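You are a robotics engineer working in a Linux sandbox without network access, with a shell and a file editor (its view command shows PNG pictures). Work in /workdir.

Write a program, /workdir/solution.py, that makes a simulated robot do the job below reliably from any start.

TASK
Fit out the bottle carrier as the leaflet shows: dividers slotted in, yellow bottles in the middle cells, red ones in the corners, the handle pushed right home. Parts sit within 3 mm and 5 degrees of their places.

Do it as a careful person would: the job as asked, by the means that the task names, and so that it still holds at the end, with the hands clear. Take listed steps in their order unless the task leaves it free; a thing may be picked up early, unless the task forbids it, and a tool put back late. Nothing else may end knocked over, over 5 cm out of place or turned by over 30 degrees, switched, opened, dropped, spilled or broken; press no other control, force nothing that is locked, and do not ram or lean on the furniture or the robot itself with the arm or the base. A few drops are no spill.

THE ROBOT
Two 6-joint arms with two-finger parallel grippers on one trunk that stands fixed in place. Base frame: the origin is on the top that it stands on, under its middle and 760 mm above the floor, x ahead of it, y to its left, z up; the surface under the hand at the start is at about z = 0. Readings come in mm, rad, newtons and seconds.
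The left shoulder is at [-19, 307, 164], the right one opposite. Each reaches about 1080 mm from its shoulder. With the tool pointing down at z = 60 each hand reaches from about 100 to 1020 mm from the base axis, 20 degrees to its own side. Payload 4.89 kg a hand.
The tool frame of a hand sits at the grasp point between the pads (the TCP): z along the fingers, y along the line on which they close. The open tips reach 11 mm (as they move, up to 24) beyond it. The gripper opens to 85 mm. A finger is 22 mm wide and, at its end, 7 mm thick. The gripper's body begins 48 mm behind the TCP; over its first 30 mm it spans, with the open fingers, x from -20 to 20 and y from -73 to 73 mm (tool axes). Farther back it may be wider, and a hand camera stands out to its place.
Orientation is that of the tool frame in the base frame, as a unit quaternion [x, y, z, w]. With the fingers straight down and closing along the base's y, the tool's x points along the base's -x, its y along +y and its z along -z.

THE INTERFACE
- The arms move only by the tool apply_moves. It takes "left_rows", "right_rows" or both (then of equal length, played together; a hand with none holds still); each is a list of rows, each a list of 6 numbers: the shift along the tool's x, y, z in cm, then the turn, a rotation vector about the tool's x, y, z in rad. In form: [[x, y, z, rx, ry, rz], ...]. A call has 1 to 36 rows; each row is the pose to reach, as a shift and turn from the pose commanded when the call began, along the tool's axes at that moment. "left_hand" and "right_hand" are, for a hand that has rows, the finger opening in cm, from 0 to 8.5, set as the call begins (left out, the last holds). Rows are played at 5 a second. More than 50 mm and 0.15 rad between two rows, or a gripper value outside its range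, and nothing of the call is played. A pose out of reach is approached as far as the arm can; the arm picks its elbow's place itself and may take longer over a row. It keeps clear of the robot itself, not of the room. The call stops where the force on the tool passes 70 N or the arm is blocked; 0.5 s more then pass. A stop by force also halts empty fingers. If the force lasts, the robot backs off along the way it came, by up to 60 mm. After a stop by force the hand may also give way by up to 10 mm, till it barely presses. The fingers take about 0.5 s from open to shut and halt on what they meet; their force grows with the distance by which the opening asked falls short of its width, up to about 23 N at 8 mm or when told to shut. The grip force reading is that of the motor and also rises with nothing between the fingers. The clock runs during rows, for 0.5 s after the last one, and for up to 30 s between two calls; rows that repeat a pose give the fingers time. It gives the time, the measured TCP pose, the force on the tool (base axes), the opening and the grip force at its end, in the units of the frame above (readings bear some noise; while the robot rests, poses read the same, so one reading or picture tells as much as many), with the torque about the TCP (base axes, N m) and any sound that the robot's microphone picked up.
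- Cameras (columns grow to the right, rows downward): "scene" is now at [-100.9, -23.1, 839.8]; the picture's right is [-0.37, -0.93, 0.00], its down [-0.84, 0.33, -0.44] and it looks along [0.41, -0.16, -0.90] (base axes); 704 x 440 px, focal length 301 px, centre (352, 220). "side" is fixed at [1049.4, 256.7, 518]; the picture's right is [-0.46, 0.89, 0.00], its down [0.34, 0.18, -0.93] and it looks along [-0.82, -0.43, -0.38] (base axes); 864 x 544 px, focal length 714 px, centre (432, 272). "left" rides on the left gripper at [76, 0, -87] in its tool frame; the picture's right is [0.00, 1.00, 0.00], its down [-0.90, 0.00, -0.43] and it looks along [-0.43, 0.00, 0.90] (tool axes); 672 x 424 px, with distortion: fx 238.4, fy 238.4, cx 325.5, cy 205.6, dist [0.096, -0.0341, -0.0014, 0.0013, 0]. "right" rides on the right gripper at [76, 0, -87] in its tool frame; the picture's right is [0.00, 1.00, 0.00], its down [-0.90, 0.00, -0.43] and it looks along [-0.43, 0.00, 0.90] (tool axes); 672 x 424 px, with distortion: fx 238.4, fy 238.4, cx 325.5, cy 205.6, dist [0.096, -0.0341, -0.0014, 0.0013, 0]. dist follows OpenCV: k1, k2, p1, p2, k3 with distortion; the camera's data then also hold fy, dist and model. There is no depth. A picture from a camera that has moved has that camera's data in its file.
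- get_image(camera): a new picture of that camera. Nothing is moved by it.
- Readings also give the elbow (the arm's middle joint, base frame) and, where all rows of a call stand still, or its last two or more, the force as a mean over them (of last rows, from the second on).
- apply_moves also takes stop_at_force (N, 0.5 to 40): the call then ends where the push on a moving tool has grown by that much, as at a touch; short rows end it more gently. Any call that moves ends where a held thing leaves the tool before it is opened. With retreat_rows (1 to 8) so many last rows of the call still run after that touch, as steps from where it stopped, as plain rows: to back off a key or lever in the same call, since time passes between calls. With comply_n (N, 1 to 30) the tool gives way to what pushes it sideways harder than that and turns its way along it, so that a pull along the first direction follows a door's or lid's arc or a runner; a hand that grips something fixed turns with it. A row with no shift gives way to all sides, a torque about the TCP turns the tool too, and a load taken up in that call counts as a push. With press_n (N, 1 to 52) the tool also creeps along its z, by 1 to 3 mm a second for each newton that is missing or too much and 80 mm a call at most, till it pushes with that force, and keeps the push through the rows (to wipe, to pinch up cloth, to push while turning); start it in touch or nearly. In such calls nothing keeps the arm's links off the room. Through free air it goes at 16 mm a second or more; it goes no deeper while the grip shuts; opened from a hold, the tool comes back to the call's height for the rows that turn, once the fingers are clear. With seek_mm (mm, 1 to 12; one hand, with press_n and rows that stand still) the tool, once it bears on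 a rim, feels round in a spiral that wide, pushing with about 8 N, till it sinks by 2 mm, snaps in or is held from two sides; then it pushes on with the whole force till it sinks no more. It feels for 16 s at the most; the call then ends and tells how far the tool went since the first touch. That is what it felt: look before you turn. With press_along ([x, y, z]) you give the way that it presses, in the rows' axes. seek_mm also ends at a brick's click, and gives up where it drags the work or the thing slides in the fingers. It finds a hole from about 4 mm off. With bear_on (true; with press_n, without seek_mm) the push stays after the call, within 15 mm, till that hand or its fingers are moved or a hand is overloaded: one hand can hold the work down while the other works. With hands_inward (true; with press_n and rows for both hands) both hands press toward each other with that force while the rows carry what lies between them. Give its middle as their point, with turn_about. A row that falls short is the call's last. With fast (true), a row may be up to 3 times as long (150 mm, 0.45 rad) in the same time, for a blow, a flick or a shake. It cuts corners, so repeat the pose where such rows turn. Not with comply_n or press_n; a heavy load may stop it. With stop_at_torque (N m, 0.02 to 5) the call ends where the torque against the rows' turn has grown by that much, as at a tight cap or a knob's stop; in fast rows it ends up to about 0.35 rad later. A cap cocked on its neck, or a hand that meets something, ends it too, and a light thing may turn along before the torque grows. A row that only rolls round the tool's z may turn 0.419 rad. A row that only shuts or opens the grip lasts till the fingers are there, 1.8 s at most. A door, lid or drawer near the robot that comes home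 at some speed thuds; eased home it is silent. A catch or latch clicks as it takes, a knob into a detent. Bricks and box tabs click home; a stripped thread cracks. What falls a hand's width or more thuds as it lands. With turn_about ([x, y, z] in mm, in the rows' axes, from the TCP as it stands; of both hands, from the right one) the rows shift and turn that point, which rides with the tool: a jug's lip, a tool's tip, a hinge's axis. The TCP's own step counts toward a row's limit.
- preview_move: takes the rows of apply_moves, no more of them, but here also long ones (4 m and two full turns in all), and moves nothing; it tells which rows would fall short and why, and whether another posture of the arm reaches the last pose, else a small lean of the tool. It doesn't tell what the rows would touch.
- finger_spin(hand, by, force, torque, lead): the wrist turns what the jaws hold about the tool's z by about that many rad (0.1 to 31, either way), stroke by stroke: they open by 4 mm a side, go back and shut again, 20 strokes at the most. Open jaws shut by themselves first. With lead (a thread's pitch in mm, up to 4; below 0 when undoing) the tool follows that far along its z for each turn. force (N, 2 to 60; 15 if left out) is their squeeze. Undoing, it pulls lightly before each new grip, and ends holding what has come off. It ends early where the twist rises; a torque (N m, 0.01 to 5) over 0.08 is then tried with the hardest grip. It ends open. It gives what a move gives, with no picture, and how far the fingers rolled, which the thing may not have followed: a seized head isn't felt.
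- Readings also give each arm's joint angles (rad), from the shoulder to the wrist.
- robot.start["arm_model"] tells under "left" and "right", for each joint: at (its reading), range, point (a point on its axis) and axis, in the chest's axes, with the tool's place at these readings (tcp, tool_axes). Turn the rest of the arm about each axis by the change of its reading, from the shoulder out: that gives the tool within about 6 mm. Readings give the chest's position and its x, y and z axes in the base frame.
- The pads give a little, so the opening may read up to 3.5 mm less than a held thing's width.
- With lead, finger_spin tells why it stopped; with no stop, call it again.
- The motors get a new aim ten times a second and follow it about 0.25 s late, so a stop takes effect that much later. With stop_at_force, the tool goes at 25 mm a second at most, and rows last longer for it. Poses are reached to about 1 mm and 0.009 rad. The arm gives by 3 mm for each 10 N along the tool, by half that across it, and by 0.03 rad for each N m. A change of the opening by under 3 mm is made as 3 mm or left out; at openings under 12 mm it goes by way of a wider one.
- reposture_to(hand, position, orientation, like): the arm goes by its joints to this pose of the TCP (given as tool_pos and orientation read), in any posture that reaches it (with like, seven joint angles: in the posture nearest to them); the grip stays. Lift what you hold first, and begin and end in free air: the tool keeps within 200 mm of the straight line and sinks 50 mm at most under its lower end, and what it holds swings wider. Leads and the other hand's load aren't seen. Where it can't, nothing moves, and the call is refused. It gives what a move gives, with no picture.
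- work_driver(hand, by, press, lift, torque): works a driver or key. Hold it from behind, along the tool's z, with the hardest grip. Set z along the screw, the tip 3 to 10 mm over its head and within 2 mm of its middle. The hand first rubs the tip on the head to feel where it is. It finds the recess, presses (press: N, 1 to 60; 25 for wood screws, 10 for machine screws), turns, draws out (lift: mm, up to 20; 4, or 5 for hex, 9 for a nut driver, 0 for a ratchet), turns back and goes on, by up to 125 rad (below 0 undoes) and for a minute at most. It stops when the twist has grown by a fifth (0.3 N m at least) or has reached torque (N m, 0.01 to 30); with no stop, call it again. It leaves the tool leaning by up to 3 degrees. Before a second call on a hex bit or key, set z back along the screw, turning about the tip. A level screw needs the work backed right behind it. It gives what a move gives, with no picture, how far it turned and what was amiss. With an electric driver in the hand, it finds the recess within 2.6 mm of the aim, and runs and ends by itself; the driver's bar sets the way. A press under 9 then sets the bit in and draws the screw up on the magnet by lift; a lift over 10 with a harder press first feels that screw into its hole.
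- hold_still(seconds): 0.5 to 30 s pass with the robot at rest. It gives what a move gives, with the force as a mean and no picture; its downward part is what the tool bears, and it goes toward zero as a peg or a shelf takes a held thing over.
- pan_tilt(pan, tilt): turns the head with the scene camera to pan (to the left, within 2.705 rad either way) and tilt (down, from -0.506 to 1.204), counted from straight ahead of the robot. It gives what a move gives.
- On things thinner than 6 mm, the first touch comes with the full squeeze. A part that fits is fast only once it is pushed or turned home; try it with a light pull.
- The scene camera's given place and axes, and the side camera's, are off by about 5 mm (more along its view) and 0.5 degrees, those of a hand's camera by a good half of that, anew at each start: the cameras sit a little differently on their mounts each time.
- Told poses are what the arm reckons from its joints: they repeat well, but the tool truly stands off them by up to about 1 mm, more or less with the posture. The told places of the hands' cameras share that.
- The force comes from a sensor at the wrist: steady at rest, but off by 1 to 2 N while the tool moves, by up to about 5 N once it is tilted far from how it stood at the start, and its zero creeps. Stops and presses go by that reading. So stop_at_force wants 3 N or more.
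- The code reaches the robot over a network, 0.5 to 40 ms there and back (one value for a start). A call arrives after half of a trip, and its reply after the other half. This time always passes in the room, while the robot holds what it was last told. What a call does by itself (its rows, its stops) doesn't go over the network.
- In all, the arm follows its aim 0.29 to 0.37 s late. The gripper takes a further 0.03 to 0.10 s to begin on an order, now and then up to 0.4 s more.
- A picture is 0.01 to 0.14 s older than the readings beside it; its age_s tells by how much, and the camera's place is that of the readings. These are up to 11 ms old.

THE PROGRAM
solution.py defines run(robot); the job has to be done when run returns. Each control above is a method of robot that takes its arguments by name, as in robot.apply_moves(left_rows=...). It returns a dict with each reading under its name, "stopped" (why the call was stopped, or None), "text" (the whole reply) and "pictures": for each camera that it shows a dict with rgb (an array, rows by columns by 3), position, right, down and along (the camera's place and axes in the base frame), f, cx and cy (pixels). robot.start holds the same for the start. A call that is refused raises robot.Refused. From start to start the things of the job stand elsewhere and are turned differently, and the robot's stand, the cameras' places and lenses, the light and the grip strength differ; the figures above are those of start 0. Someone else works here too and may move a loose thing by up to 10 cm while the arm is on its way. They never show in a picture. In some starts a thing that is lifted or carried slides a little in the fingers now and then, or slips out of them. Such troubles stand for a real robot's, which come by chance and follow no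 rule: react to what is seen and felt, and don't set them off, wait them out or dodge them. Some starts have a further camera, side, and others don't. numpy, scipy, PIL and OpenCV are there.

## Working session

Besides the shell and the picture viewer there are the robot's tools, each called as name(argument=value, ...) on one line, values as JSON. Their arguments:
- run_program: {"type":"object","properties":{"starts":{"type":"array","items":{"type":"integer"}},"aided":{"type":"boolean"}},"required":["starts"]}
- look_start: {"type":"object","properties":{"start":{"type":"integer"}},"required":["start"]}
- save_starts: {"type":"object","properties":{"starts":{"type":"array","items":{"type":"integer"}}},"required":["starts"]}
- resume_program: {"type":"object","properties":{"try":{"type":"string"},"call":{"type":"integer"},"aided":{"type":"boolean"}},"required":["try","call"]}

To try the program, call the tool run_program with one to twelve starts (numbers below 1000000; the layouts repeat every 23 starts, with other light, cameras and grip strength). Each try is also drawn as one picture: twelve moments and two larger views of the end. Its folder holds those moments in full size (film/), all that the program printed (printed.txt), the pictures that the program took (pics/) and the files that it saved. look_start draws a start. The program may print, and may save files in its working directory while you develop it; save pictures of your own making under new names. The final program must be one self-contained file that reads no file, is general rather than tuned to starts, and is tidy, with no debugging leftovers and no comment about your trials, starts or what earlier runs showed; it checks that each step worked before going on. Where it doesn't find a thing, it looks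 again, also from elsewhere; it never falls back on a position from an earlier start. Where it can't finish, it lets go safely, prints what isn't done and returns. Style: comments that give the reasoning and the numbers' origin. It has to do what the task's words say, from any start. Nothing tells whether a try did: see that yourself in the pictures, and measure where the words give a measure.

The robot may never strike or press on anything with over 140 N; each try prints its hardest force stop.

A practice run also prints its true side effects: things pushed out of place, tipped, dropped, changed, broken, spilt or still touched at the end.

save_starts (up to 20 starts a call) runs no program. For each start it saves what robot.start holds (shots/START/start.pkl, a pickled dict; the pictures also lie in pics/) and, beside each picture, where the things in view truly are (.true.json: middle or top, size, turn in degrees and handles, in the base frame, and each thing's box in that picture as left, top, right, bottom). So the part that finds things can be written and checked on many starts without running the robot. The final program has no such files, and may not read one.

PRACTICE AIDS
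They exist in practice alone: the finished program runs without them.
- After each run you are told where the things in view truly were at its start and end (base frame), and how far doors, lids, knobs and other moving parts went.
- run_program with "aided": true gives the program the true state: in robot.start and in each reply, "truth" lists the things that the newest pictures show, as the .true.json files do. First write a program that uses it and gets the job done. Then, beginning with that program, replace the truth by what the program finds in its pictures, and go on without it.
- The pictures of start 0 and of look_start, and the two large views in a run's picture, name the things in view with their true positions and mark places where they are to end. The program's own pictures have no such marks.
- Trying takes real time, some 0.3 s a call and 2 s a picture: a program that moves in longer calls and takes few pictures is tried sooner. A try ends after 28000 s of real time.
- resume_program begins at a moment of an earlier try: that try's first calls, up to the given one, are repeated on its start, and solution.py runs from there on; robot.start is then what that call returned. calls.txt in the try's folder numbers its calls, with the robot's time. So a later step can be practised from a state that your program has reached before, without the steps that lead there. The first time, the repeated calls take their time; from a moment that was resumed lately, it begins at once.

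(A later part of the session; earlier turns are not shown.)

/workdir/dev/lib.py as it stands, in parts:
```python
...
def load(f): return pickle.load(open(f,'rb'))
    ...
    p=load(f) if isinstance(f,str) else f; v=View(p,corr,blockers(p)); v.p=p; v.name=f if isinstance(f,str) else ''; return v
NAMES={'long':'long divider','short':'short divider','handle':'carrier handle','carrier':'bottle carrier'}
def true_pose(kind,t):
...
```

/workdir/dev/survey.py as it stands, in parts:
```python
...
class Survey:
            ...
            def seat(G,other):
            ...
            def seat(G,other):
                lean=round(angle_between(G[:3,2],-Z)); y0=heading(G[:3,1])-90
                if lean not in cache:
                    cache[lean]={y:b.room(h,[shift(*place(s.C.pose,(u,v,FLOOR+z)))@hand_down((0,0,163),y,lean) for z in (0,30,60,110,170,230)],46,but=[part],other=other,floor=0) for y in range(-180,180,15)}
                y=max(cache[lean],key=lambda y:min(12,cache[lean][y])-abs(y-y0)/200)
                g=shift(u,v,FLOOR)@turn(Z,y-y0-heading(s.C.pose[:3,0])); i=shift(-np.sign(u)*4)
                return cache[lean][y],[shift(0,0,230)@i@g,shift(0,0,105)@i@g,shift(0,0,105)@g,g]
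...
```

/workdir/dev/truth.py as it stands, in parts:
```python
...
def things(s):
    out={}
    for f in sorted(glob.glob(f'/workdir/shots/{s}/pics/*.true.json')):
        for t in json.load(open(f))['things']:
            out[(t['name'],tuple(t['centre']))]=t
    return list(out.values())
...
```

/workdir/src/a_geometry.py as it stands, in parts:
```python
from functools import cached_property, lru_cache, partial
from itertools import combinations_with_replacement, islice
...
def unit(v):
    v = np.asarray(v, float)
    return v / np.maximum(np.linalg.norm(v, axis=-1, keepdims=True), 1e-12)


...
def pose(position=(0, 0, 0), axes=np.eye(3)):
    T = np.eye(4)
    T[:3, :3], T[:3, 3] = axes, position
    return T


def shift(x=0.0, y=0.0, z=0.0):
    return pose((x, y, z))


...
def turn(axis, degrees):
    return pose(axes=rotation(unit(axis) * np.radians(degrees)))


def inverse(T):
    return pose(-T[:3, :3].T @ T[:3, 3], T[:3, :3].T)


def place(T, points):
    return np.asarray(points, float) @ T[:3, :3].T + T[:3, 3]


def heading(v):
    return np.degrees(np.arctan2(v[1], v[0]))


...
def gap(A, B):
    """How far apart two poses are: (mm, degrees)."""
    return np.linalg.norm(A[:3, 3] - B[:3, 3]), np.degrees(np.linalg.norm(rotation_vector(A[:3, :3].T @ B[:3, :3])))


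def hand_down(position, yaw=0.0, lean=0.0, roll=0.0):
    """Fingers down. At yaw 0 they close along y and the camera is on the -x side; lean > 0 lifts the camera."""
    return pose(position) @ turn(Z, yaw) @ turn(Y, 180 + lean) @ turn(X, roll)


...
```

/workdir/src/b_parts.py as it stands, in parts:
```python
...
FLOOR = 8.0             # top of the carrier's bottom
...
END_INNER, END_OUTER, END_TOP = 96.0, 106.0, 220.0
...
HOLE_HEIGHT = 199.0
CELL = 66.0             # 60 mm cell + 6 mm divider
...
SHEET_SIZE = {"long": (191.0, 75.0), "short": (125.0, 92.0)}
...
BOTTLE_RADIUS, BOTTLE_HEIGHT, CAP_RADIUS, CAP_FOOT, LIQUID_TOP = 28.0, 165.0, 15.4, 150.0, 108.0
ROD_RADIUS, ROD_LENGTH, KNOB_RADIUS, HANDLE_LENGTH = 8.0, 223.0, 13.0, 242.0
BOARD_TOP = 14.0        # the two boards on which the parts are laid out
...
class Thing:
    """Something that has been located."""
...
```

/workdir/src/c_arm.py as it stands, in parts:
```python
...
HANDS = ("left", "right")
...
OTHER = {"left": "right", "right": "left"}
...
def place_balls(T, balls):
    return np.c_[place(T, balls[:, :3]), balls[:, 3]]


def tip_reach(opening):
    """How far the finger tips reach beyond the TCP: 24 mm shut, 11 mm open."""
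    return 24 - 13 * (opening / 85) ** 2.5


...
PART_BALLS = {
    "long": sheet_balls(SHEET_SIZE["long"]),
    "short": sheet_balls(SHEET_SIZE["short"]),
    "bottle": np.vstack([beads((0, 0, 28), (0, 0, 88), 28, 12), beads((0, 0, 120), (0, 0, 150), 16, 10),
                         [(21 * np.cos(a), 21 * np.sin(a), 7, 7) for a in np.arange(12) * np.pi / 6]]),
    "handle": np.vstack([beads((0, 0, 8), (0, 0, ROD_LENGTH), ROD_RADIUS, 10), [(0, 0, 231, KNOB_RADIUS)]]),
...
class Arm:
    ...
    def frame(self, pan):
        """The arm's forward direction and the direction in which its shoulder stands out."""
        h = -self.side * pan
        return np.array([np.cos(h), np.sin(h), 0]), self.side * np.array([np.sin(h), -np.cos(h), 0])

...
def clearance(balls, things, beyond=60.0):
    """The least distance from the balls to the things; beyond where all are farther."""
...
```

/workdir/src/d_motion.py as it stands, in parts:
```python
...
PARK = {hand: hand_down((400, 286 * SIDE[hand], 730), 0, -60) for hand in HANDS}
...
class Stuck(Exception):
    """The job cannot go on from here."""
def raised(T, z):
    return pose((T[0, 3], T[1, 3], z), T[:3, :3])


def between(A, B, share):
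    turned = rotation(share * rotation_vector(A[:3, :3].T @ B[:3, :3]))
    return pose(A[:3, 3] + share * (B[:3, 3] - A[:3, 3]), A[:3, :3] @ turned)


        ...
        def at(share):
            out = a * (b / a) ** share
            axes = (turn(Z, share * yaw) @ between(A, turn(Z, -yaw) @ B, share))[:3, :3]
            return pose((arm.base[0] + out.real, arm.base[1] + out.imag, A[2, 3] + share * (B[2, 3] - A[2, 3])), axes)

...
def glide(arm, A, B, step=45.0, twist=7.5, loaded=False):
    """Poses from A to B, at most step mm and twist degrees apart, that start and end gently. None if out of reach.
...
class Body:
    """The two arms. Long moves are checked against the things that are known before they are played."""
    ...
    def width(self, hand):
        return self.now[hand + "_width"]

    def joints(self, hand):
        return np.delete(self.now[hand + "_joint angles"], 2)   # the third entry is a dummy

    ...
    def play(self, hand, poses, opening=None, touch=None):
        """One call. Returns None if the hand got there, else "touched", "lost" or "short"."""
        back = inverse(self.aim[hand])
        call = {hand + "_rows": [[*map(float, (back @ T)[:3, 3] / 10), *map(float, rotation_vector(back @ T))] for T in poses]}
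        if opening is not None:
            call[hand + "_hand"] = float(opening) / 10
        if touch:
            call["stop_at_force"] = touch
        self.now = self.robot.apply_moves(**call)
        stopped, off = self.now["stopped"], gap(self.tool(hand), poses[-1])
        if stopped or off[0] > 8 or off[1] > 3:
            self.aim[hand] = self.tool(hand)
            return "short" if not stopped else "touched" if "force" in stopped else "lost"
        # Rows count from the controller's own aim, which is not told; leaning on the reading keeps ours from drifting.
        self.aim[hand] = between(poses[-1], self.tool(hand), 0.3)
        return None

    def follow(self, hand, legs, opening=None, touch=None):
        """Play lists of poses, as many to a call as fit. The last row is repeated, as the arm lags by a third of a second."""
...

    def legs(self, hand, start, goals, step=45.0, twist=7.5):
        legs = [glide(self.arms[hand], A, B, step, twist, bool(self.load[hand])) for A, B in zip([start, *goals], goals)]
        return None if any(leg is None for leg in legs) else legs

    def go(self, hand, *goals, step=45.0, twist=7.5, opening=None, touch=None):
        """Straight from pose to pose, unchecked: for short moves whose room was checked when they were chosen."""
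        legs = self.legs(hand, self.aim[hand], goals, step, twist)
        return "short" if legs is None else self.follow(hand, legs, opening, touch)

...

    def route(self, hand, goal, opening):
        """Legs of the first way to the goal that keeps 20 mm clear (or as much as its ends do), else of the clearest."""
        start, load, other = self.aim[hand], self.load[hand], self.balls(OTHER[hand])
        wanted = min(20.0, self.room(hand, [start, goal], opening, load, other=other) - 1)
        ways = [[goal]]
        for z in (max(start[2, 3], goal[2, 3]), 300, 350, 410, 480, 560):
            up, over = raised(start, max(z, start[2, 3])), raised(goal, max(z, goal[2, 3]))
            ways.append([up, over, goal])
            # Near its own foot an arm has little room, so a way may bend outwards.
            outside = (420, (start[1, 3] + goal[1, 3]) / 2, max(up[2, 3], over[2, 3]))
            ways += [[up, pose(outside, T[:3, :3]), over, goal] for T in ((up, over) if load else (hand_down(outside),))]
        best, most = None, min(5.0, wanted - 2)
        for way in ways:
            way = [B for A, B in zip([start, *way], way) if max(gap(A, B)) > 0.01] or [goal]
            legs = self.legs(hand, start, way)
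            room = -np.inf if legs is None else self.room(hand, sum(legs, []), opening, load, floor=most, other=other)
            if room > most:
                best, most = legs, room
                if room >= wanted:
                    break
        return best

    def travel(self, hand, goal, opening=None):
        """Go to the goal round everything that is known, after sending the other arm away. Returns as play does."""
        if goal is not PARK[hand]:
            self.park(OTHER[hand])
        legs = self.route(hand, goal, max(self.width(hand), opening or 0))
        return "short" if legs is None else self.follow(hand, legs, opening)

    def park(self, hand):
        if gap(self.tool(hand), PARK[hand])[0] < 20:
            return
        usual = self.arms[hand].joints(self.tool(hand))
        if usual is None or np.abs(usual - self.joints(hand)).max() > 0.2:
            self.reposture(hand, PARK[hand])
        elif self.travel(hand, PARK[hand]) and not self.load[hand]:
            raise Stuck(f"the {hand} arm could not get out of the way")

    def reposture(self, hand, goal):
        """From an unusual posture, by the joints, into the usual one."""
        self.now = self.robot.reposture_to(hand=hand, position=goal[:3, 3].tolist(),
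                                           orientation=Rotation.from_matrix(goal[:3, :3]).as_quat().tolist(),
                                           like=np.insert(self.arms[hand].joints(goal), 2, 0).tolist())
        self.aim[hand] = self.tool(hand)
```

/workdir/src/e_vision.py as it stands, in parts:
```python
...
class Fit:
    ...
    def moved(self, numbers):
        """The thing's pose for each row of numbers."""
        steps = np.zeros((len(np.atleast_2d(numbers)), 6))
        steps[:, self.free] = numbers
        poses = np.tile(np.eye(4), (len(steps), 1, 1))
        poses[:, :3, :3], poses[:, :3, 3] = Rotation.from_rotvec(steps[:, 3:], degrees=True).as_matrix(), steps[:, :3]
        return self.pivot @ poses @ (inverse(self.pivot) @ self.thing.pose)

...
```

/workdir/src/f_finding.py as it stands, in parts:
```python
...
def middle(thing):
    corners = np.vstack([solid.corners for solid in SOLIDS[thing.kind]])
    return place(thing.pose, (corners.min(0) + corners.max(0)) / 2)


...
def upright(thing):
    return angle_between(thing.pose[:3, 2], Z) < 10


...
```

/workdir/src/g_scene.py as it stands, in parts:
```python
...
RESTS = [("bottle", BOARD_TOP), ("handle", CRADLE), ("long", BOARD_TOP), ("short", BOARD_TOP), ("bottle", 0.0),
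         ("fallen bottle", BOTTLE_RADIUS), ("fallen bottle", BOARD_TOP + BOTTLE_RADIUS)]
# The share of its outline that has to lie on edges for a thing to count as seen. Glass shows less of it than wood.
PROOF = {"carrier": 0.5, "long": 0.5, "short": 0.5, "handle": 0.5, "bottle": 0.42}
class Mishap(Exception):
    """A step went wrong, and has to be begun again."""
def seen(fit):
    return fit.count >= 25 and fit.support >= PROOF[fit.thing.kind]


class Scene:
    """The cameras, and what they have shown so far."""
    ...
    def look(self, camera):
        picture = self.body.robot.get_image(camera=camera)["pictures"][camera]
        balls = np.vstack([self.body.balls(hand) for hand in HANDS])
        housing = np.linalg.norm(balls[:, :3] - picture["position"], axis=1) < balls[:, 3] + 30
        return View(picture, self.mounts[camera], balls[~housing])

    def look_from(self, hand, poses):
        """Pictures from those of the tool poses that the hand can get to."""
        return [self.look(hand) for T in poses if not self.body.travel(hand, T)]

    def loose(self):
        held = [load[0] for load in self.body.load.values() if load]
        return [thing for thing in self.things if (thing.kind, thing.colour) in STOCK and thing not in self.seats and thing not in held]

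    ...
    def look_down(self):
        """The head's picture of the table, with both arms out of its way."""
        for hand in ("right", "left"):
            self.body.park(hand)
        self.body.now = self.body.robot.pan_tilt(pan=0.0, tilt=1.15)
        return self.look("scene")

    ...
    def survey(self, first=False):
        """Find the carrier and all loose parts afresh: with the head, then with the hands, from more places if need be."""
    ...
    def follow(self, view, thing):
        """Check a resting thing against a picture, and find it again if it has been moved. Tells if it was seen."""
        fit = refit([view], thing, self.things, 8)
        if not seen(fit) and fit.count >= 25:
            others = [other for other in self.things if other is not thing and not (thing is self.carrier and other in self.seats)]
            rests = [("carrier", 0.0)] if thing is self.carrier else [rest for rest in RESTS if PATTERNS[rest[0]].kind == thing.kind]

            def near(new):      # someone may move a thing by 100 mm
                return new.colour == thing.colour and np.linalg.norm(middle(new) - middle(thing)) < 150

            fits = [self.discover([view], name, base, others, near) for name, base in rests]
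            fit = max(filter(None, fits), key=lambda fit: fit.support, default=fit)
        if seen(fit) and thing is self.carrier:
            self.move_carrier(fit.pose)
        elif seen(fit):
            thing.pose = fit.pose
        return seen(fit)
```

```bash
cd /workdir && cat > src/h_ways.py <<'EOF'
# ------------------------------------------------------------------ how each part is held and where it goes

CLEAR = END_TOP + 18            # whatever is this high passes over the carrier, the tallest of the things
HOME = END_OUTER - ROD_LENGTH   # where the handle's tip is when its knob meets the end board
BALANCED = -33.0                # with its tip here the handle rests level: its middle of mass, 135 mm back, is in the hole
LEVEL = inverse(ON_SIDE)


def threaded(u):
    """The handle in the line of the two holes, with its tip at u."""
    return shift(u, 0, HOLE_HEIGHT) @ ON_SIDE


# The leaflet's steps, with each part's place in the carrier's frame.
STEPS = [("long", None, shift(0, 0, FLOOR)),
         *(("short", None, shift(u, 0, FLOOR) @ turn(Z, 90)) for u in (CELL / 2, -CELL / 2)),
         *(("bottle", "yellow", shift(0, v, FLOOR)) for v in (CELL / 2, -CELL / 2)),
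         *(("bottle", "red", shift(u, v, FLOOR)) for u in (CELL, -CELL) for v in (CELL / 2, -CELL / 2)),
         ("handle", None, threaded(HOME))]


def across_side(z, lean, back):
    """Grips on a lying turned part at z along its axis, with the TCP short of the axis by back, and the camera on either side."""
    return [LEVEL @ hand_down((z, 0, 0), 0, lean) @ turn(Z, flip) @ shift(0, 0, -back) for flip in (0, 180)]


# grips: poses of the tool in the part's frame, the best first. spins: turns about its z after which the part is the same.
# The fingers' opening on the way to it, what they read while they hold it (the pads give), and their opening to leave it.
Hold = namedtuple("Hold", "grips spins opening width release")
HOLDS = {
    # A divider is held by its top, leaning so that the camera sees both of its ends. The short one is held off
    # its middle, where the finger tips would meet the long one.
    "long": Hold([hand_down((x, 0, 74), 0, lean) for x, lean in ((2, 15), (-3, 18), (5, 12), (15, 0))], (0, 180), 35, 6, 16),
    "short": Hold([hand_down((x, 0, 97), 0, lean) for x, lean in ((20, 25), (25, 30), (20, 15))], (0, 180), 35, 6, 16),
    "bottle": Hold([hand_down((0, 0, 163), 0, lean) for lean in (0, 10, -10, 20, -20, 30)], range(-180, 180, 15), 52, 27, 46),
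    # By its body, near its middle of mass, and leaning towards the cap: once it is upright the hand still points down a little.
    "fallen bottle": Hold([grip for z, lean in ((45, 30), (60, 30), (60, 38), (75, 25)) for grip in across_side(z, lean, 4)],
                          (0, 15, -15), 74, 54, 80),
    # Far enough back that the fingers are still outside the carrier when the handle is balanced in the first hole.
    "handle": Hold([grip for lean in (10, 0, -10, 18) for grip in across_side(160, lean, 12)], (0, 15, -15, 30, -30), 40, 15.5, 40),
    # Far enough from the tip that the fingers are clear of the second end board when the handle is home.
    "threaded handle": Hold([grip for lean in (0, 10, -10) for grip in across_side(48, lean, 12)], (0, 15, -15), 40, 15.5, 40),
}


def ways_in(kind, seat):
    """Ways into a seat as the part's poses in the carrier's frame. The last but one is just inside the opening."""
    if kind == "handle":
        before = END_OUTER + 19
        ways = [[shift(0, 0, CLEAR + KNOB_RADIUS - HOLE_HEIGHT) @ threaded(before), *map(threaded, (before, END_INNER - 10, BALANCED))]]
    elif kind == "threaded handle":
        ways = [[*map(threaded, (-END_INNER + 15, -END_INNER - 10, HOME))]]
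    else:
        # The long divider has only 0.5 mm to spare at each end, so it comes down between the tall ends turned a little.
        # A corner bottle keeps 4 mm further from them till it is low. Low is 11 mm over the walls, or 13 over the short dividers.
        asides = {"long": [turn(Z, 20), turn(Z, -20)], "short": [np.eye(4), turn(Z, 12), turn(Z, -12)],
                  "bottle": [shift(-4 * np.sign(seat[0, 3]))]}[kind]
        low, inside = (113, 65) if kind == "bottle" else (93, 65)
        ways = [[raised(seat @ aside, CLEAR), raised(seat @ aside, low), *[raised(seat, low)] * (max(gap(aside, np.eye(4))) > 0.1),
                 raised(seat, inside), seat] for aside in asides]
    return [[T @ turn(Z, spin) for T in way] for way in ways for spin in HOLDS[kind].spins]


def ways_down(spots):
    """Ways to stand a bottle on any of these spots, in the base frame."""
    return [[pose((*spot[:2], z)) @ turn(Z, spin) for z in (CLEAR, spot[2])] for spot in spots for spin in range(0, 360, 20)]


def over(T, part=None):
    """The tool's pose straight above T at which it, or the part that it has taken there, clears everything."""
    lowest = T[2, 3] - 30 if part is None else place_balls(part.pose, PART_BALLS[part.kind]) @ (0, 0, 1, -1)
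    return shift(0, 0, max(CLEAR - np.min(lowest), 0)) @ T


TIGHT, AMPLE = 2.0, 12.0        # the least clearance accepted, and one beyond which more is no better

Plan = namedtuple("Plan", "hand hold way")      # hold: the tool's pose in the part's frame


def merit(body, hand, path, opening, part):
    """The room along a path of tool poses, less a little for a hand that is rolled sideways. Below TIGHT it won't do."""
    poses = [between(A, B, share) for A, B in zip(path, path[1:]) for share in np.linspace(0, 1, int(gap(A, B)[0] / 30) + 2)]
    room = body.room(hand, poses[::-1], opening, but=[part], floor=TIGHT)
    return min(room, AMPLE) - 6 * abs(path[-1][2, 1]) if room >= TIGHT else -np.inf


def choose(body, hands, part, hold, frame, ways, allowed=lambda T: True):
    """The roomiest plan to take a part and bring it along one of the ways (given in frame), with its score."""
    best, most = None, -np.inf
    for hand in hands:
        arm = body.arms[hand]
        for rank, grip in enumerate(hold.grips):
            if most >= AMPLE - 1.5 - 0.7 * rank:
                break
            takes = [turn(Z, spin) @ grip for spin in hold.spins]
            takes = [(merit(body, hand, [over(part.pose @ take), part.pose @ take], hold.opening, part), take) for take in takes]
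            takes = [(room, take, arm.joints(over(part.pose @ take))[5]) for room, take in takes if room > -np.inf]
            puts = [(merit(body, hand, [frame @ T @ grip for T in way], hold.release + 4, part), way)
                    for way in ways if takes and allowed(frame @ way[-1] @ grip)]
            puts = [(room, way, arm.joints(frame @ way[0] @ grip)[5]) for room, way in puts if room > -np.inf]
            # Each radian that the wrist has to roll counts as a little less room, and more so with a load.
            pairs = [(min(room, later) - 0.7 * rank - 0.2 * abs(roll) - 0.5 * abs(roll - then), take, way)
                     for room, take, roll in takes for later, way, then in puts]
            for score, take, way in sorted(pairs, key=lambda pair: -pair[0])[:6]:
                ends = over(part.pose @ take, part), frame @ way[0] @ grip
                if score > most and body.route(hand, *ends, hold.width, (part, take), body.parked[OTHER[hand]]):
                    # The way is made to fit the part's own frame, whichever spin it is taken at.
                    best, most = Plan(hand, take, [T @ grip @ inverse(take) for T in way]), score
        if best:
            break
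    return most, best
EOF
cat > src/i_job.py <<'EOF'
# ------------------------------------------------------------------ the job

ATTEMPTS = 5
GENTLE = 8.0                    # N; the force sensor is off by up to 5 N while the arm moves
# How far a part may have slid in the fingers: along and about the tool's axes. The flat pads fix three of the six.
SLIDE = (6, 0.8, 10, 0.5, 8, 0.4)


def name(kind, colour):
    return {"long": "long divider", "short": "short divider"}.get(kind, f"{colour} {kind}" if colour else kind)


class Job:
    def __init__(self, robot):
        self.body = Body(robot)
        self.scene = Scene(self.body)
        self.origin = None      # where the part in hand was taken from
        self.spots = []         # where bottles have stood: known to be flat

    # ---------------------------------------------------------- taking a part

    def hands_for(self, part):
        """The hand on the part's side of the carrier comes first."""
        return HANDS if middle(part)[1] > self.scene.carrier.pose[1, 3] else HANDS[::-1]

    def take(self, part, plan, hold):
        """Come down on a part in two stages with a look before each, as it may have been moved, and shut the fingers on it."""
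        body, hand = self.body, plan.hand
        top = over(part.pose @ plan.hold)
        if body.travel(hand, shift(0, 0, max(0, 70 - gap(top, part.pose @ plan.hold)[0])) @ top, hold.opening):
            raise Mishap("the hand did not get over it")
        for height in (55, 0):
            expected = part.pose
            if not self.scene.review(hand, part):
                raise Mishap("it is not where it was")
            goal = part.pose @ plan.hold
            if max(gap(expected, part.pose)) > 15 or body.room(hand, [shift(0, 0, z) @ goal for z in (0, 25, 50, 90)], hold.opening, but=[part]) < 0:
                raise Mishap("things have been moved")
            if body.go(hand, raised(goal, body.aim[hand][2, 3]), shift(0, 0, height) @ goal, touch=GENTLE):
                raise Mishap("the fingers met something on their way down")
        self.shut(part, plan, hold)

    def shut(self, part, plan, hold):
        self.body.grip(plan.hand, 0)
        if abs(self.body.width(plan.hand) - hold.width) > 3.5:
            raise Mishap("the fingers did not close on it")
        # The fingers centre the part between them, wherever the pictures had it.
        self.body.load[plan.hand], self.origin = (part, plan.hold), part.pose

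    def lift(self, hand):
        """Straight up, out of the clips or from between the neighbours, and on until it clears everything."""
        part, _ = self.body.load[hand]
        if self.move(hand, shift(0, 0, 40) @ part.pose, step=12) or self.move(hand, over(self.origin @ self.body.load[hand][1], part) @ inverse(self.body.load[hand][1]), step=30):
            raise Mishap("it caught on something while it was lifted")

    # ---------------------------------------------------------- carrying it

    def check_held(self, hand, trouble):
        if trouble == "lost" or self.body.width(hand) < 2.5:
            self.body.load[hand][0].pose, self.body.load[hand] = self.origin, None
            raise Mishap("it slipped from the fingers")
        return trouble

    def move(self, hand, *poses, **how):
        """Bring the part in hand through these poses. Returns as Body.play does."""
        return self.check_held(hand, self.body.go(hand, *(T @ self.body.load[hand][1] for T in poses), **how))

    def carry(self, hand, where):
        if self.check_held(hand, self.body.travel(hand, where @ self.body.load[hand][1])):
            raise Mishap("it could not be carried over")

    def held_pose(self, hand):
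        return self.body.tool(hand) @ inverse(self.body.load[hand][1])

    def measure_load(self, hand, view):
        """Find how the part lies in the fingers now; it turns about the middle of the pads."""
        part, tool = self.body.load[hand][0], self.body.tool(hand)
        fit = partial(Fit, [view], part, [], pivot=tool @ shift(0, 0, 8))
        # What is near the last measurement is preferred, as things behind the part have edges, too.
        best = fit(SLIDE, search=False)
        for ranges in (SLIDE, np.multiply(SLIDE, (2.5, 1, 2, 1, 2.5, 1))):
            best = max(best, fit(ranges), key=lambda some: some.support + 0.05 * (some is best))
            if best.support > PROOF[part.kind] + 0.1:
                break
        if seen(best):
            part.pose = best.pose
            self.body.load[hand] = (part, inverse(best.pose) @ tool)

    def sight(self, hand):
        """Measure the part in hand and the carrier in one picture, so that the camera's own error cancels."""
        view = self.scene.look(hand)
        self.measure_load(hand, view)
        return self.scene.follow(view, self.scene.carrier)

    def arrive(self, hand, way):
        """Bring the part over the carrier, following the carrier if it has been moved."""
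        scene = self.scene
        for _ in range(3):
            expected = scene.carrier.pose
            self.carry(hand, expected @ way[0])
            if not self.sight(hand):
                self.move(hand, shift(0, 0, 100) @ expected @ way[0])
                self.sight(hand)
            elif max(gap(expected, scene.carrier.pose)) < 6:
                return
            part, grip = self.body.load[hand]
            if self.body.room(hand, [scene.carrier.pose @ T @ grip for T in way], self.body.width(hand), but=[part]) < 0:
                break
        raise Mishap("the carrier is not where it was")

    def advance(self, hand, way):
        """Along the way into the opening. A leg that meets something is taken back, sighted anew and tried more firmly."""
        carrier = self.scene.carrier
        for start, goal in zip(way, way[1:-1]):
            for attempt, force in enumerate((GENTLE, GENTLE, 11, 14, 18)):
                if attempt or start is not way[0]:
                    self.sight(hand)
                before = carrier.pose @ start
                trouble = self.move(hand, before, carrier.pose @ goal, touch=force, twist=4)
                if not trouble or max(gap(self.held_pose(hand), carrier.pose @ goal)) < 3:
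                    break
                self.move(hand, before, touch=20, twist=4)
            else:
                raise Mishap("it did not go into its opening")

    def push(self, hand, way, force):
        """The last leg, straight on from where the part is and 3 mm further, so that it ends in touch."""
        carrier, now = self.scene.carrier.pose, self.body.aim[hand] @ inverse(self.body.load[hand][1])
        along = unit((carrier @ (way[-1] - way[-2]))[:3, 3])
        left = ((carrier @ way[-1] - now)[:3, 3]) @ along
        self.move(hand, pose((left + 3) * along) @ now, touch=force)

    def release(self, hand, opening):
        part = self.body.load[hand][0]
        part.pose, self.body.load[hand] = self.held_pose(hand), None
        self.body.grip(hand, opening)

    def rise(self, hand, least=50):
        aim = self.body.aim[hand]
        self.body.go(hand, shift(0, 0, least) @ aim, step=20)
        self.body.go(hand, over(self.body.aim[hand]))

    def set_down(self, hand, where):
        """Lower the part in hand onto a free spot, and let go of it once it rests on something."""
        part, grip = self.body.load[hand]
        self.carry(hand, raised(where, CLEAR + (where[2, 3] - BOARD_TOP) * (part.kind == "handle")))
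        for height, force in ((25, GENTLE), (-4, GENTLE)):
            self.measure_load(hand, self.scene.look(hand))
            if self.move(hand, raised(where, self.held_pose(hand)[2, 3]), shift(0, 0, height) @ where, touch=force):
                break
        self.release(hand, min(self.body.width(hand) + 25, 85))
        # Back along the fingers first: a leaning hand would brush the part if it went straight up.
        self.body.go(hand, self.body.aim[hand] @ shift(0, 0, -60), step=20)
        self.rise(hand)

    def let_go(self):
        """Put back whatever is in a hand, and lift both hands clear."""
        for hand in HANDS:
            if self.body.load[hand]:
                try:
                    self.move(hand, over(self.body.aim[hand], self.body.load[hand][0]) @ inverse(self.body.load[hand][1]), step=20)
                    self.set_down(hand, self.origin)
                except Mishap as mishap:
                    print(f"While putting a part back: {mishap}.")
            if self.body.tool(hand)[2, 3] < CLEAR + 25 and not self.body.load[hand]:
                self.body.grip(hand, max(self.body.width(hand), 50))
                self.rise(hand)

    # ---------------------------------------------------------- the steps

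    def stand_up(self, part):
        """Put a fallen bottle back on its foot: where another one stood, or where it lies."""
        hold = HOLDS["fallen bottle"]
        here = place(part.pose, (0, 0, 50)) - BOTTLE_RADIUS * Z
        others = [thing for thing in self.body.things if thing is not part]
        spots = [spot for spot in [*self.spots, here] if clearance(PART_BALLS["bottle"] + (*spot, 0), others) > 15]
        # The wrist stays on the robot's side: what stands beyond the parts has not been measured.
        _, plan = choose(self.body, self.hands_for(part), part, hold, np.eye(4), ways_down(spots), lambda T: T[0, 2] > -0.1)
        if not plan:
            raise Mishap("there is no room to take the fallen bottle")
        self.take(part, plan, hold)
        self.lift(plan.hand)
        self.origin = plan.way[-1]
        self.set_down(plan.hand, plan.way[-1])

    def fetch(self, kind, colour, seat):
        """Take the handiest part of its sort and bring it just into the opening of its seat."""
        parts = [part for part in self.scene.loose() if (part.kind, part.colour) == (kind, colour)]
        if not parts:
            raise Mishap("it was not found")
        if kind == "bottle" and not any(map(upright, parts)):
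            self.stand_up(parts[0])
        best, part, plan = -np.inf, None, None
        for one in sorted(parts, key=lambda part: np.linalg.norm(middle(part) - middle(self.scene.carrier))):
            if best < AMPLE - 3 and (kind != "bottle" or upright(one)):
                score, its = choose(self.body, self.hands_for(one), one, HOLDS[kind], self.scene.carrier.pose, ways_in(kind, seat))
                if score > best:
                    best, part, plan = score, one, its
        if not plan:
            raise Mishap("there is no room to take it and bring it to its place")
        self.take(part, plan, HOLDS[kind])
        self.lift(plan.hand)
        if kind == "bottle":
            self.spots.append(self.origin[:3, 3])
        self.arrive(plan.hand, plan.way)
        self.advance(plan.hand, plan.way)
        return part, plan

    def press_down(self, hand, kind, seat):
        """Press on a divider's middle with shut fingers. Tells whether its top is as low as it has to be."""
        body, top = self.body, self.scene.carrier.pose @ seat @ shift(0, 0, SHEET_SIZE[kind][1] + tip_reach(0))
        pads = [top @ hand_down((0, 0, 0), yaw) for yaw in range(0, 360, 30)]
        pads = [T for T in pads if body.room(hand, [shift(0, 0, z) @ T for z in (10, 60, 140)], 0) > 5]
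        if not pads:
            return False
        pad = min(pads, key=lambda T: abs(body.arms[hand].joints(T)[5] - body.joints(hand)[5]))
        body.travel(hand, over(pad), 0)
        for force in (12, 30):
            body.go(hand, shift(0, 0, -6) @ pad, touch=force)
            high = body.tool(hand)[2, 3] - pad[2, 3]
            if high < 1.5:
                break
        self.rise(hand, 30)
        return abs(high) < 2.5

    def in_place(self, hand, kind, colour, seat):
        """Whether a part is in its seat; if so, it is from now on known to be there."""
        scene = self.scene
        if kind in SHEET_SIZE and not self.press_down(hand, kind, seat):
            return False
        part = Thing(kind, scene.carrier.pose @ seat, colour)
        view = scene.look(hand)
        scene.follow(view, scene.carrier)
        part.pose = scene.carrier.pose @ seat
        fit = Fit([view], part, scene.things, (5, 5, 5, 0, 0, 0), pose(middle(part)))
        if not seen(fit) or gap(fit.pose, part.pose)[0] > 5:
            return False
        scene.things.append(part)
        scene.seats[part] = seat
        return True

    def put_in(self, kind, colour, seat):
        part, plan = self.fetch(kind, colour, seat)
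        self.push(plan.hand, plan.way, GENTLE - 2 if kind == "handle" else 18)
        self.release(plan.hand, HOLDS[kind].release)
        self.rise(plan.hand)
        if kind == "handle":
            self.push_home(plan.hand, part)
        self.body.things.remove(part)
        if not self.in_place(plan.hand, kind, colour, seat):
            raise Mishap("it is not in its place")

    def push_home(self, hand, part):
        """Take the half-threaded handle again inside the carrier, and push it through the second hole up to its knob."""
        body, scene, hold = self.body, self.scene, HOLDS["threaded handle"]
        part.pose = scene.carrier.pose @ threaded(BALANCED)
        above = [hand_down(place(scene.carrier.pose, (15, 0, 300)), heading(scene.carrier.pose[:3, 0]) + yaw, 10) for yaw in (90, 0)]
        views = scene.look_from(hand, above)
        # It may have tipped in the hole, whose play allows 10 degrees.
        fit = Fit(views, part, scene.things, (15, 1, 1, 0, 11, 11), scene.carrier.pose @ shift((END_INNER + END_OUTER) / 2, 0, HOLE_HEIGHT))
        if not seen(fit):
            raise Mishap("it is not in the first hole")
        part.pose = fit.pose
        _, plan = choose(body, [hand], part, hold, scene.carrier.pose, ways_in("threaded handle", None))
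        if not plan:
            raise Mishap("there is no room to take it again")
        goal = part.pose @ plan.hold
        if body.travel(hand, shift(0, 0, 70) @ goal, hold.opening) or body.go(hand, goal, touch=GENTLE):
            raise Mishap("the fingers met something on their way down")
        self.shut(part, plan, hold)
        tip = place(inverse(scene.carrier.pose), part.pose[:3, 3])[0]
        self.advance(hand, [shift(tip - plan.way[0][0, 3]) @ plan.way[0], *plan.way])
        self.push(hand, plan.way, GENTLE - 2)
        self.release(hand, hold.release)
        self.rise(hand)

    def step(self, kind, colour, seat):
        for _ in range(ATTEMPTS):
            try:
                return self.put_in(kind, colour, seat)
            except Mishap as mishap:
                print(f"The {name(kind, colour)}: {mishap}. Looking again.")
            self.let_go()
            self.scene.survey()
        raise Stuck(f"the {name(kind, colour)} could not be put in")


def run(robot):
    job = Job(robot)
    done = 0
    try:
        job.scene.survey(first=True)
        for step in STEPS:
            job.step(*step)
            done += 1
    except (Stuck, robot.Refused) as trouble:
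        print(f"Stopped: {trouble}.")
    job.let_go()
    print("Not done: " + ", ".join(name(*step[:2]) for step in STEPS[done:]) + "." if STEPS[done:] else "The carrier is fitted out.")
EOF
python - <<'EOF'
import re
def sub(f,a,b,n=1):
    s=open(f).read(); assert s.count(a)>=1,(f,a); open(f,'w').write(s.replace(a,b) if n==0 else s.replace(a,b,n))
sub('src/a_geometry.py','from functools','from collections import namedtuple\nfrom functools')
sub('src/d_motion.py','''    def legs(self, hand, start, goals, step=45.0, twist=7.5):
        legs = [glide(self.arms[hand], A, B, step, twist, bool(self.load[hand])) for A, B in zip([start, *goals], goals)]''','''    def legs(self, hand, start, goals, load, step=45.0, twist=7.5):
        legs = [glide(self.arms[hand], A, B, step, twist, bool(load)) for A, B in zip([start, *goals], goals)]''')
sub('src/d_motion.py','self.legs(hand, self.aim[hand], goals, step, twist)','self.legs(hand, self.aim[hand], goals, self.load[hand], step, twist)')
sub('src/d_motion.py','''    def route(self, hand, goal, opening):''','''    def route(self, hand, start, goal, opening, load, other):''')
sub('src/d_motion.py','''        start, load, other = self.aim[hand], self.load[hand], self.balls(OTHER[hand])
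''','')
sub('src/d_motion.py','self.legs(hand, start, way)','self.legs(hand, start, way, load)')
sub('src/d_motion.py','self.route(hand, goal, max(self.width(hand), opening or 0))','self.route(hand, self.aim[hand], goal, max(self.width(hand), opening or 0), self.load[hand], self.balls(OTHER[hand]))')
sub('src/d_motion.py','''"touched" if "force" in stopped else "lost"''','''"lost" if "left the tool" in stopped else "touched"''')
sub('src/d_motion.py','''        usual = self.arms[hand].joints(self.tool(hand))
        if usual is None or np.abs(usual - self.joints(hand)).max() > 0.2:
            self.reposture(hand, PARK[hand])
        elif self.travel(hand, PARK[hand]) and not self.load[hand]:''','''        usual = self.arms[hand].joints(self.tool(hand))
        if usual is None or np.abs(usual - self.joints(hand)).max() > 0.2:
            self.reposture(hand, PARK[hand])
        elif self.travel(hand, PARK[hand]):''')
sub('src/g_scene.py','''        balls = np.vstack([self.body.balls(hand) for hand in HANDS])
        housing''','''        for hand, load in self.body.load.items():
            if load:
                load[0].pose = self.body.tool(hand) @ inverse(load[1])
        balls = np.vstack([self.body.balls(hand) for hand in HANDS])
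        housing''')
sub('src/g_scene.py','''            fit = max(filter(None, fits), key=lambda fit: fit.support, default=fit)
''','''            fit = max([fit, *filter(None, fits)], key=lambda some: some.support + 0.15 * (some is fit))
''')
open('src/g_scene.py','a').write('''
    def review(self, hand, part):
        """Look at a part that is about to be taken, and at what stands round it. Tells if the part was seen."""
        view = self.look(hand)
        for thing in [self.carrier, *self.loose()]:
            if thing is not part and np.linalg.norm((middle(thing) - middle(part))[:2]) < 200:
                self.follow(view, thing)
        return self.follow(view, part)
''')
sub('src/g_scene.py','''        for hand in ("right", "left"):
            self.body.park(hand)
''','''        for hand in HANDS:      # straight up first, as it may not yet be known what stands round them
            self.body.go(hand, raised(self.body.aim[hand], max(self.body.aim[hand][2, 3], 420)))
        for hand in ("right", "left"):
            self.body.park(hand)
''')
EOF
sed -n 1,30p runs/014_start7/printed.txt | cut -c1-250; grep -n "left the tool" runs/014_start8/printed.txt | cut -c1-400; grep -h -o "stopped[^|]*" runs/014_start*/printed.txt | cut -c1-200 | sort | uniq -c | sort -rn | head -20
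```

```text
  l t1.6 n5 p[386.4, -39.8, 420.1] F[-0.6, 0.3, -0.1] M[-0.05, -0.09, -0.01] w85.3
  l t10.5 n14 p[399.5, 286.7, 730.3] F[2.3, 2.1, -0.3] M[-0.16, 0.02, -0.28] w85.3
PIC 001_scene
  r t14.8 n12 p[399.6, -290.7, 400.2] F[0.0, 1.4, -0.2] M[-0.2, -0.02, 0.02] w85.3
PIC 002_overR
  r t17.9 n12 p[399.8, -330.9, 380.0] F[0.9, -0.1, 0.2] M[0.04, 0.13, 0.04] w85.3
PIC 003_overR
  r t20.7 n11 p[224.6, -117.1, 290.6] F[-0.5, -0.2, -0.1] M[0.04, -0.08, 0.02] w85.3
view None
PIC 004_calr
  r t24.6 n16 p[225.1, -117.2, 290.3] F[-0.1, -0.8, 0.1] M[0.11, -0.02, 0.01] w85.3
view None
PIC 005_calr
  r t30.9 n28 p[225.3, -116.7, 289.8] F[0.2, 1.0, -0.1] M[-0.16, 0.02, -0.01] w85.3
view None
PIC 006_calr
  r t35.1 n18 p[399.8, -286.2, 730.2] F[-1.2, 3.2, -3.2] M[-0.25, -0.49, -0.42] w85.3
  l t38.1 n12 p[399.7, 150.0, 400.2] F[0.2, 0.6, 0.6] M[-0.08, 0.04, 0.01] w85.3
PIC 007_overL
  l t42.0 n16 p[224.4, -116.9, 289.5] F[0.6, -0.2, -0.2] M[0.0, 0.12, -0.02] w85.3
view None
PIC 008_call
  l t45.9 n16 p[224.8, -117.1, 290.0] F[-0.5, -0.2, -0.5] M[0.02, -0.05, 0.0] w85.3
view None
PIC 009_call
  l t49.7 n16 p[225.1, -116.8, 289.7] F[0.4, 1.3, 0.2] M[-0.18, 0.03, 0.02] w85.3
view None
PIC 010_call
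CHOSE long [12.  18.5 13.4]
  l t52.9 n11 p[391.7, 138.6, 158.2] F[-0.1, 0.2, 0.6] M[-0.04, -0.03, 0.02] w34.8
39:  l t59.6 n6 p[389.6, 255.9, 123.5] F[0.5, -0.3, -0.5] M[0.05, 0.09, -0.01] w0.0 stopped in row 6 (left hand): the held thing left the tool; the commanded pose is now the measured one
224:  r t280.3 n6 p[215.2, -305.8, 212.1] F[-0.9, 0.6, -0.4] M[-0.15, -0.1, 0.11] w0.0 stopped in row 6 (right hand): the held thing left the tool; the commanded pose is now the measured one
     22 stopped in row 9 (right hand): the force on the tool changed by as much as was asked; the commanded pose now lies on the row's line, as far along as the tool got
      4 stopped in row 8 (left hand): the force on the tool changed by as much as was asked; the commanded pose now lies on the row's line, as far along as the tool got
      4 stopped in row 5 (left hand): the force on the tool changed by as much as was asked; the commanded pose now lies on the row's line, as far along as the tool got
      3 stopped in row 14 (left hand): the force on the tool changed by as much as was asked; the commanded pose now lies on the row's line, as far along as the tool got
      2 stopped in row 4 (left hand): the force on the tool changed by as much as was asked; the commanded pose now lies on the row's line, as far along as the tool got
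      1 stopped in row 7 (left hand): the force on the tool changed by as much as was asked; the commanded pose now lies on the row's line, as far along as the tool got
      1 stopped in row 6 (right hand): the held thing left the tool; the commanded pose is now the measured one
      1 stopped in row 6 (left hand): the held thing left the tool; the commanded pose is now the measured one
      1 stopped in row 3 (left hand): the force on the tool changed by as much as was asked; the commanded pose now lies on the row's line, as far along as the tool got
      1 stopped in row 2 (left hand): the force on the tool changed by as much as was asked; the commanded pose now lies on the row's line, as far along as the tool got
      1 stopped in row 12 (left hand): the force on the tool passed its limit at 83 N (the readings are from after the stop); the commanded pose is now the measured one
      1 stopped in row 11 (left hand): the force on the tool changed by as much as was asked; the commanded pose now lies on the row's line, as far along as the tool got
      1 stopped in row 10 (left hand): the held thing left the tool; the commanded pose is now the measured one
```

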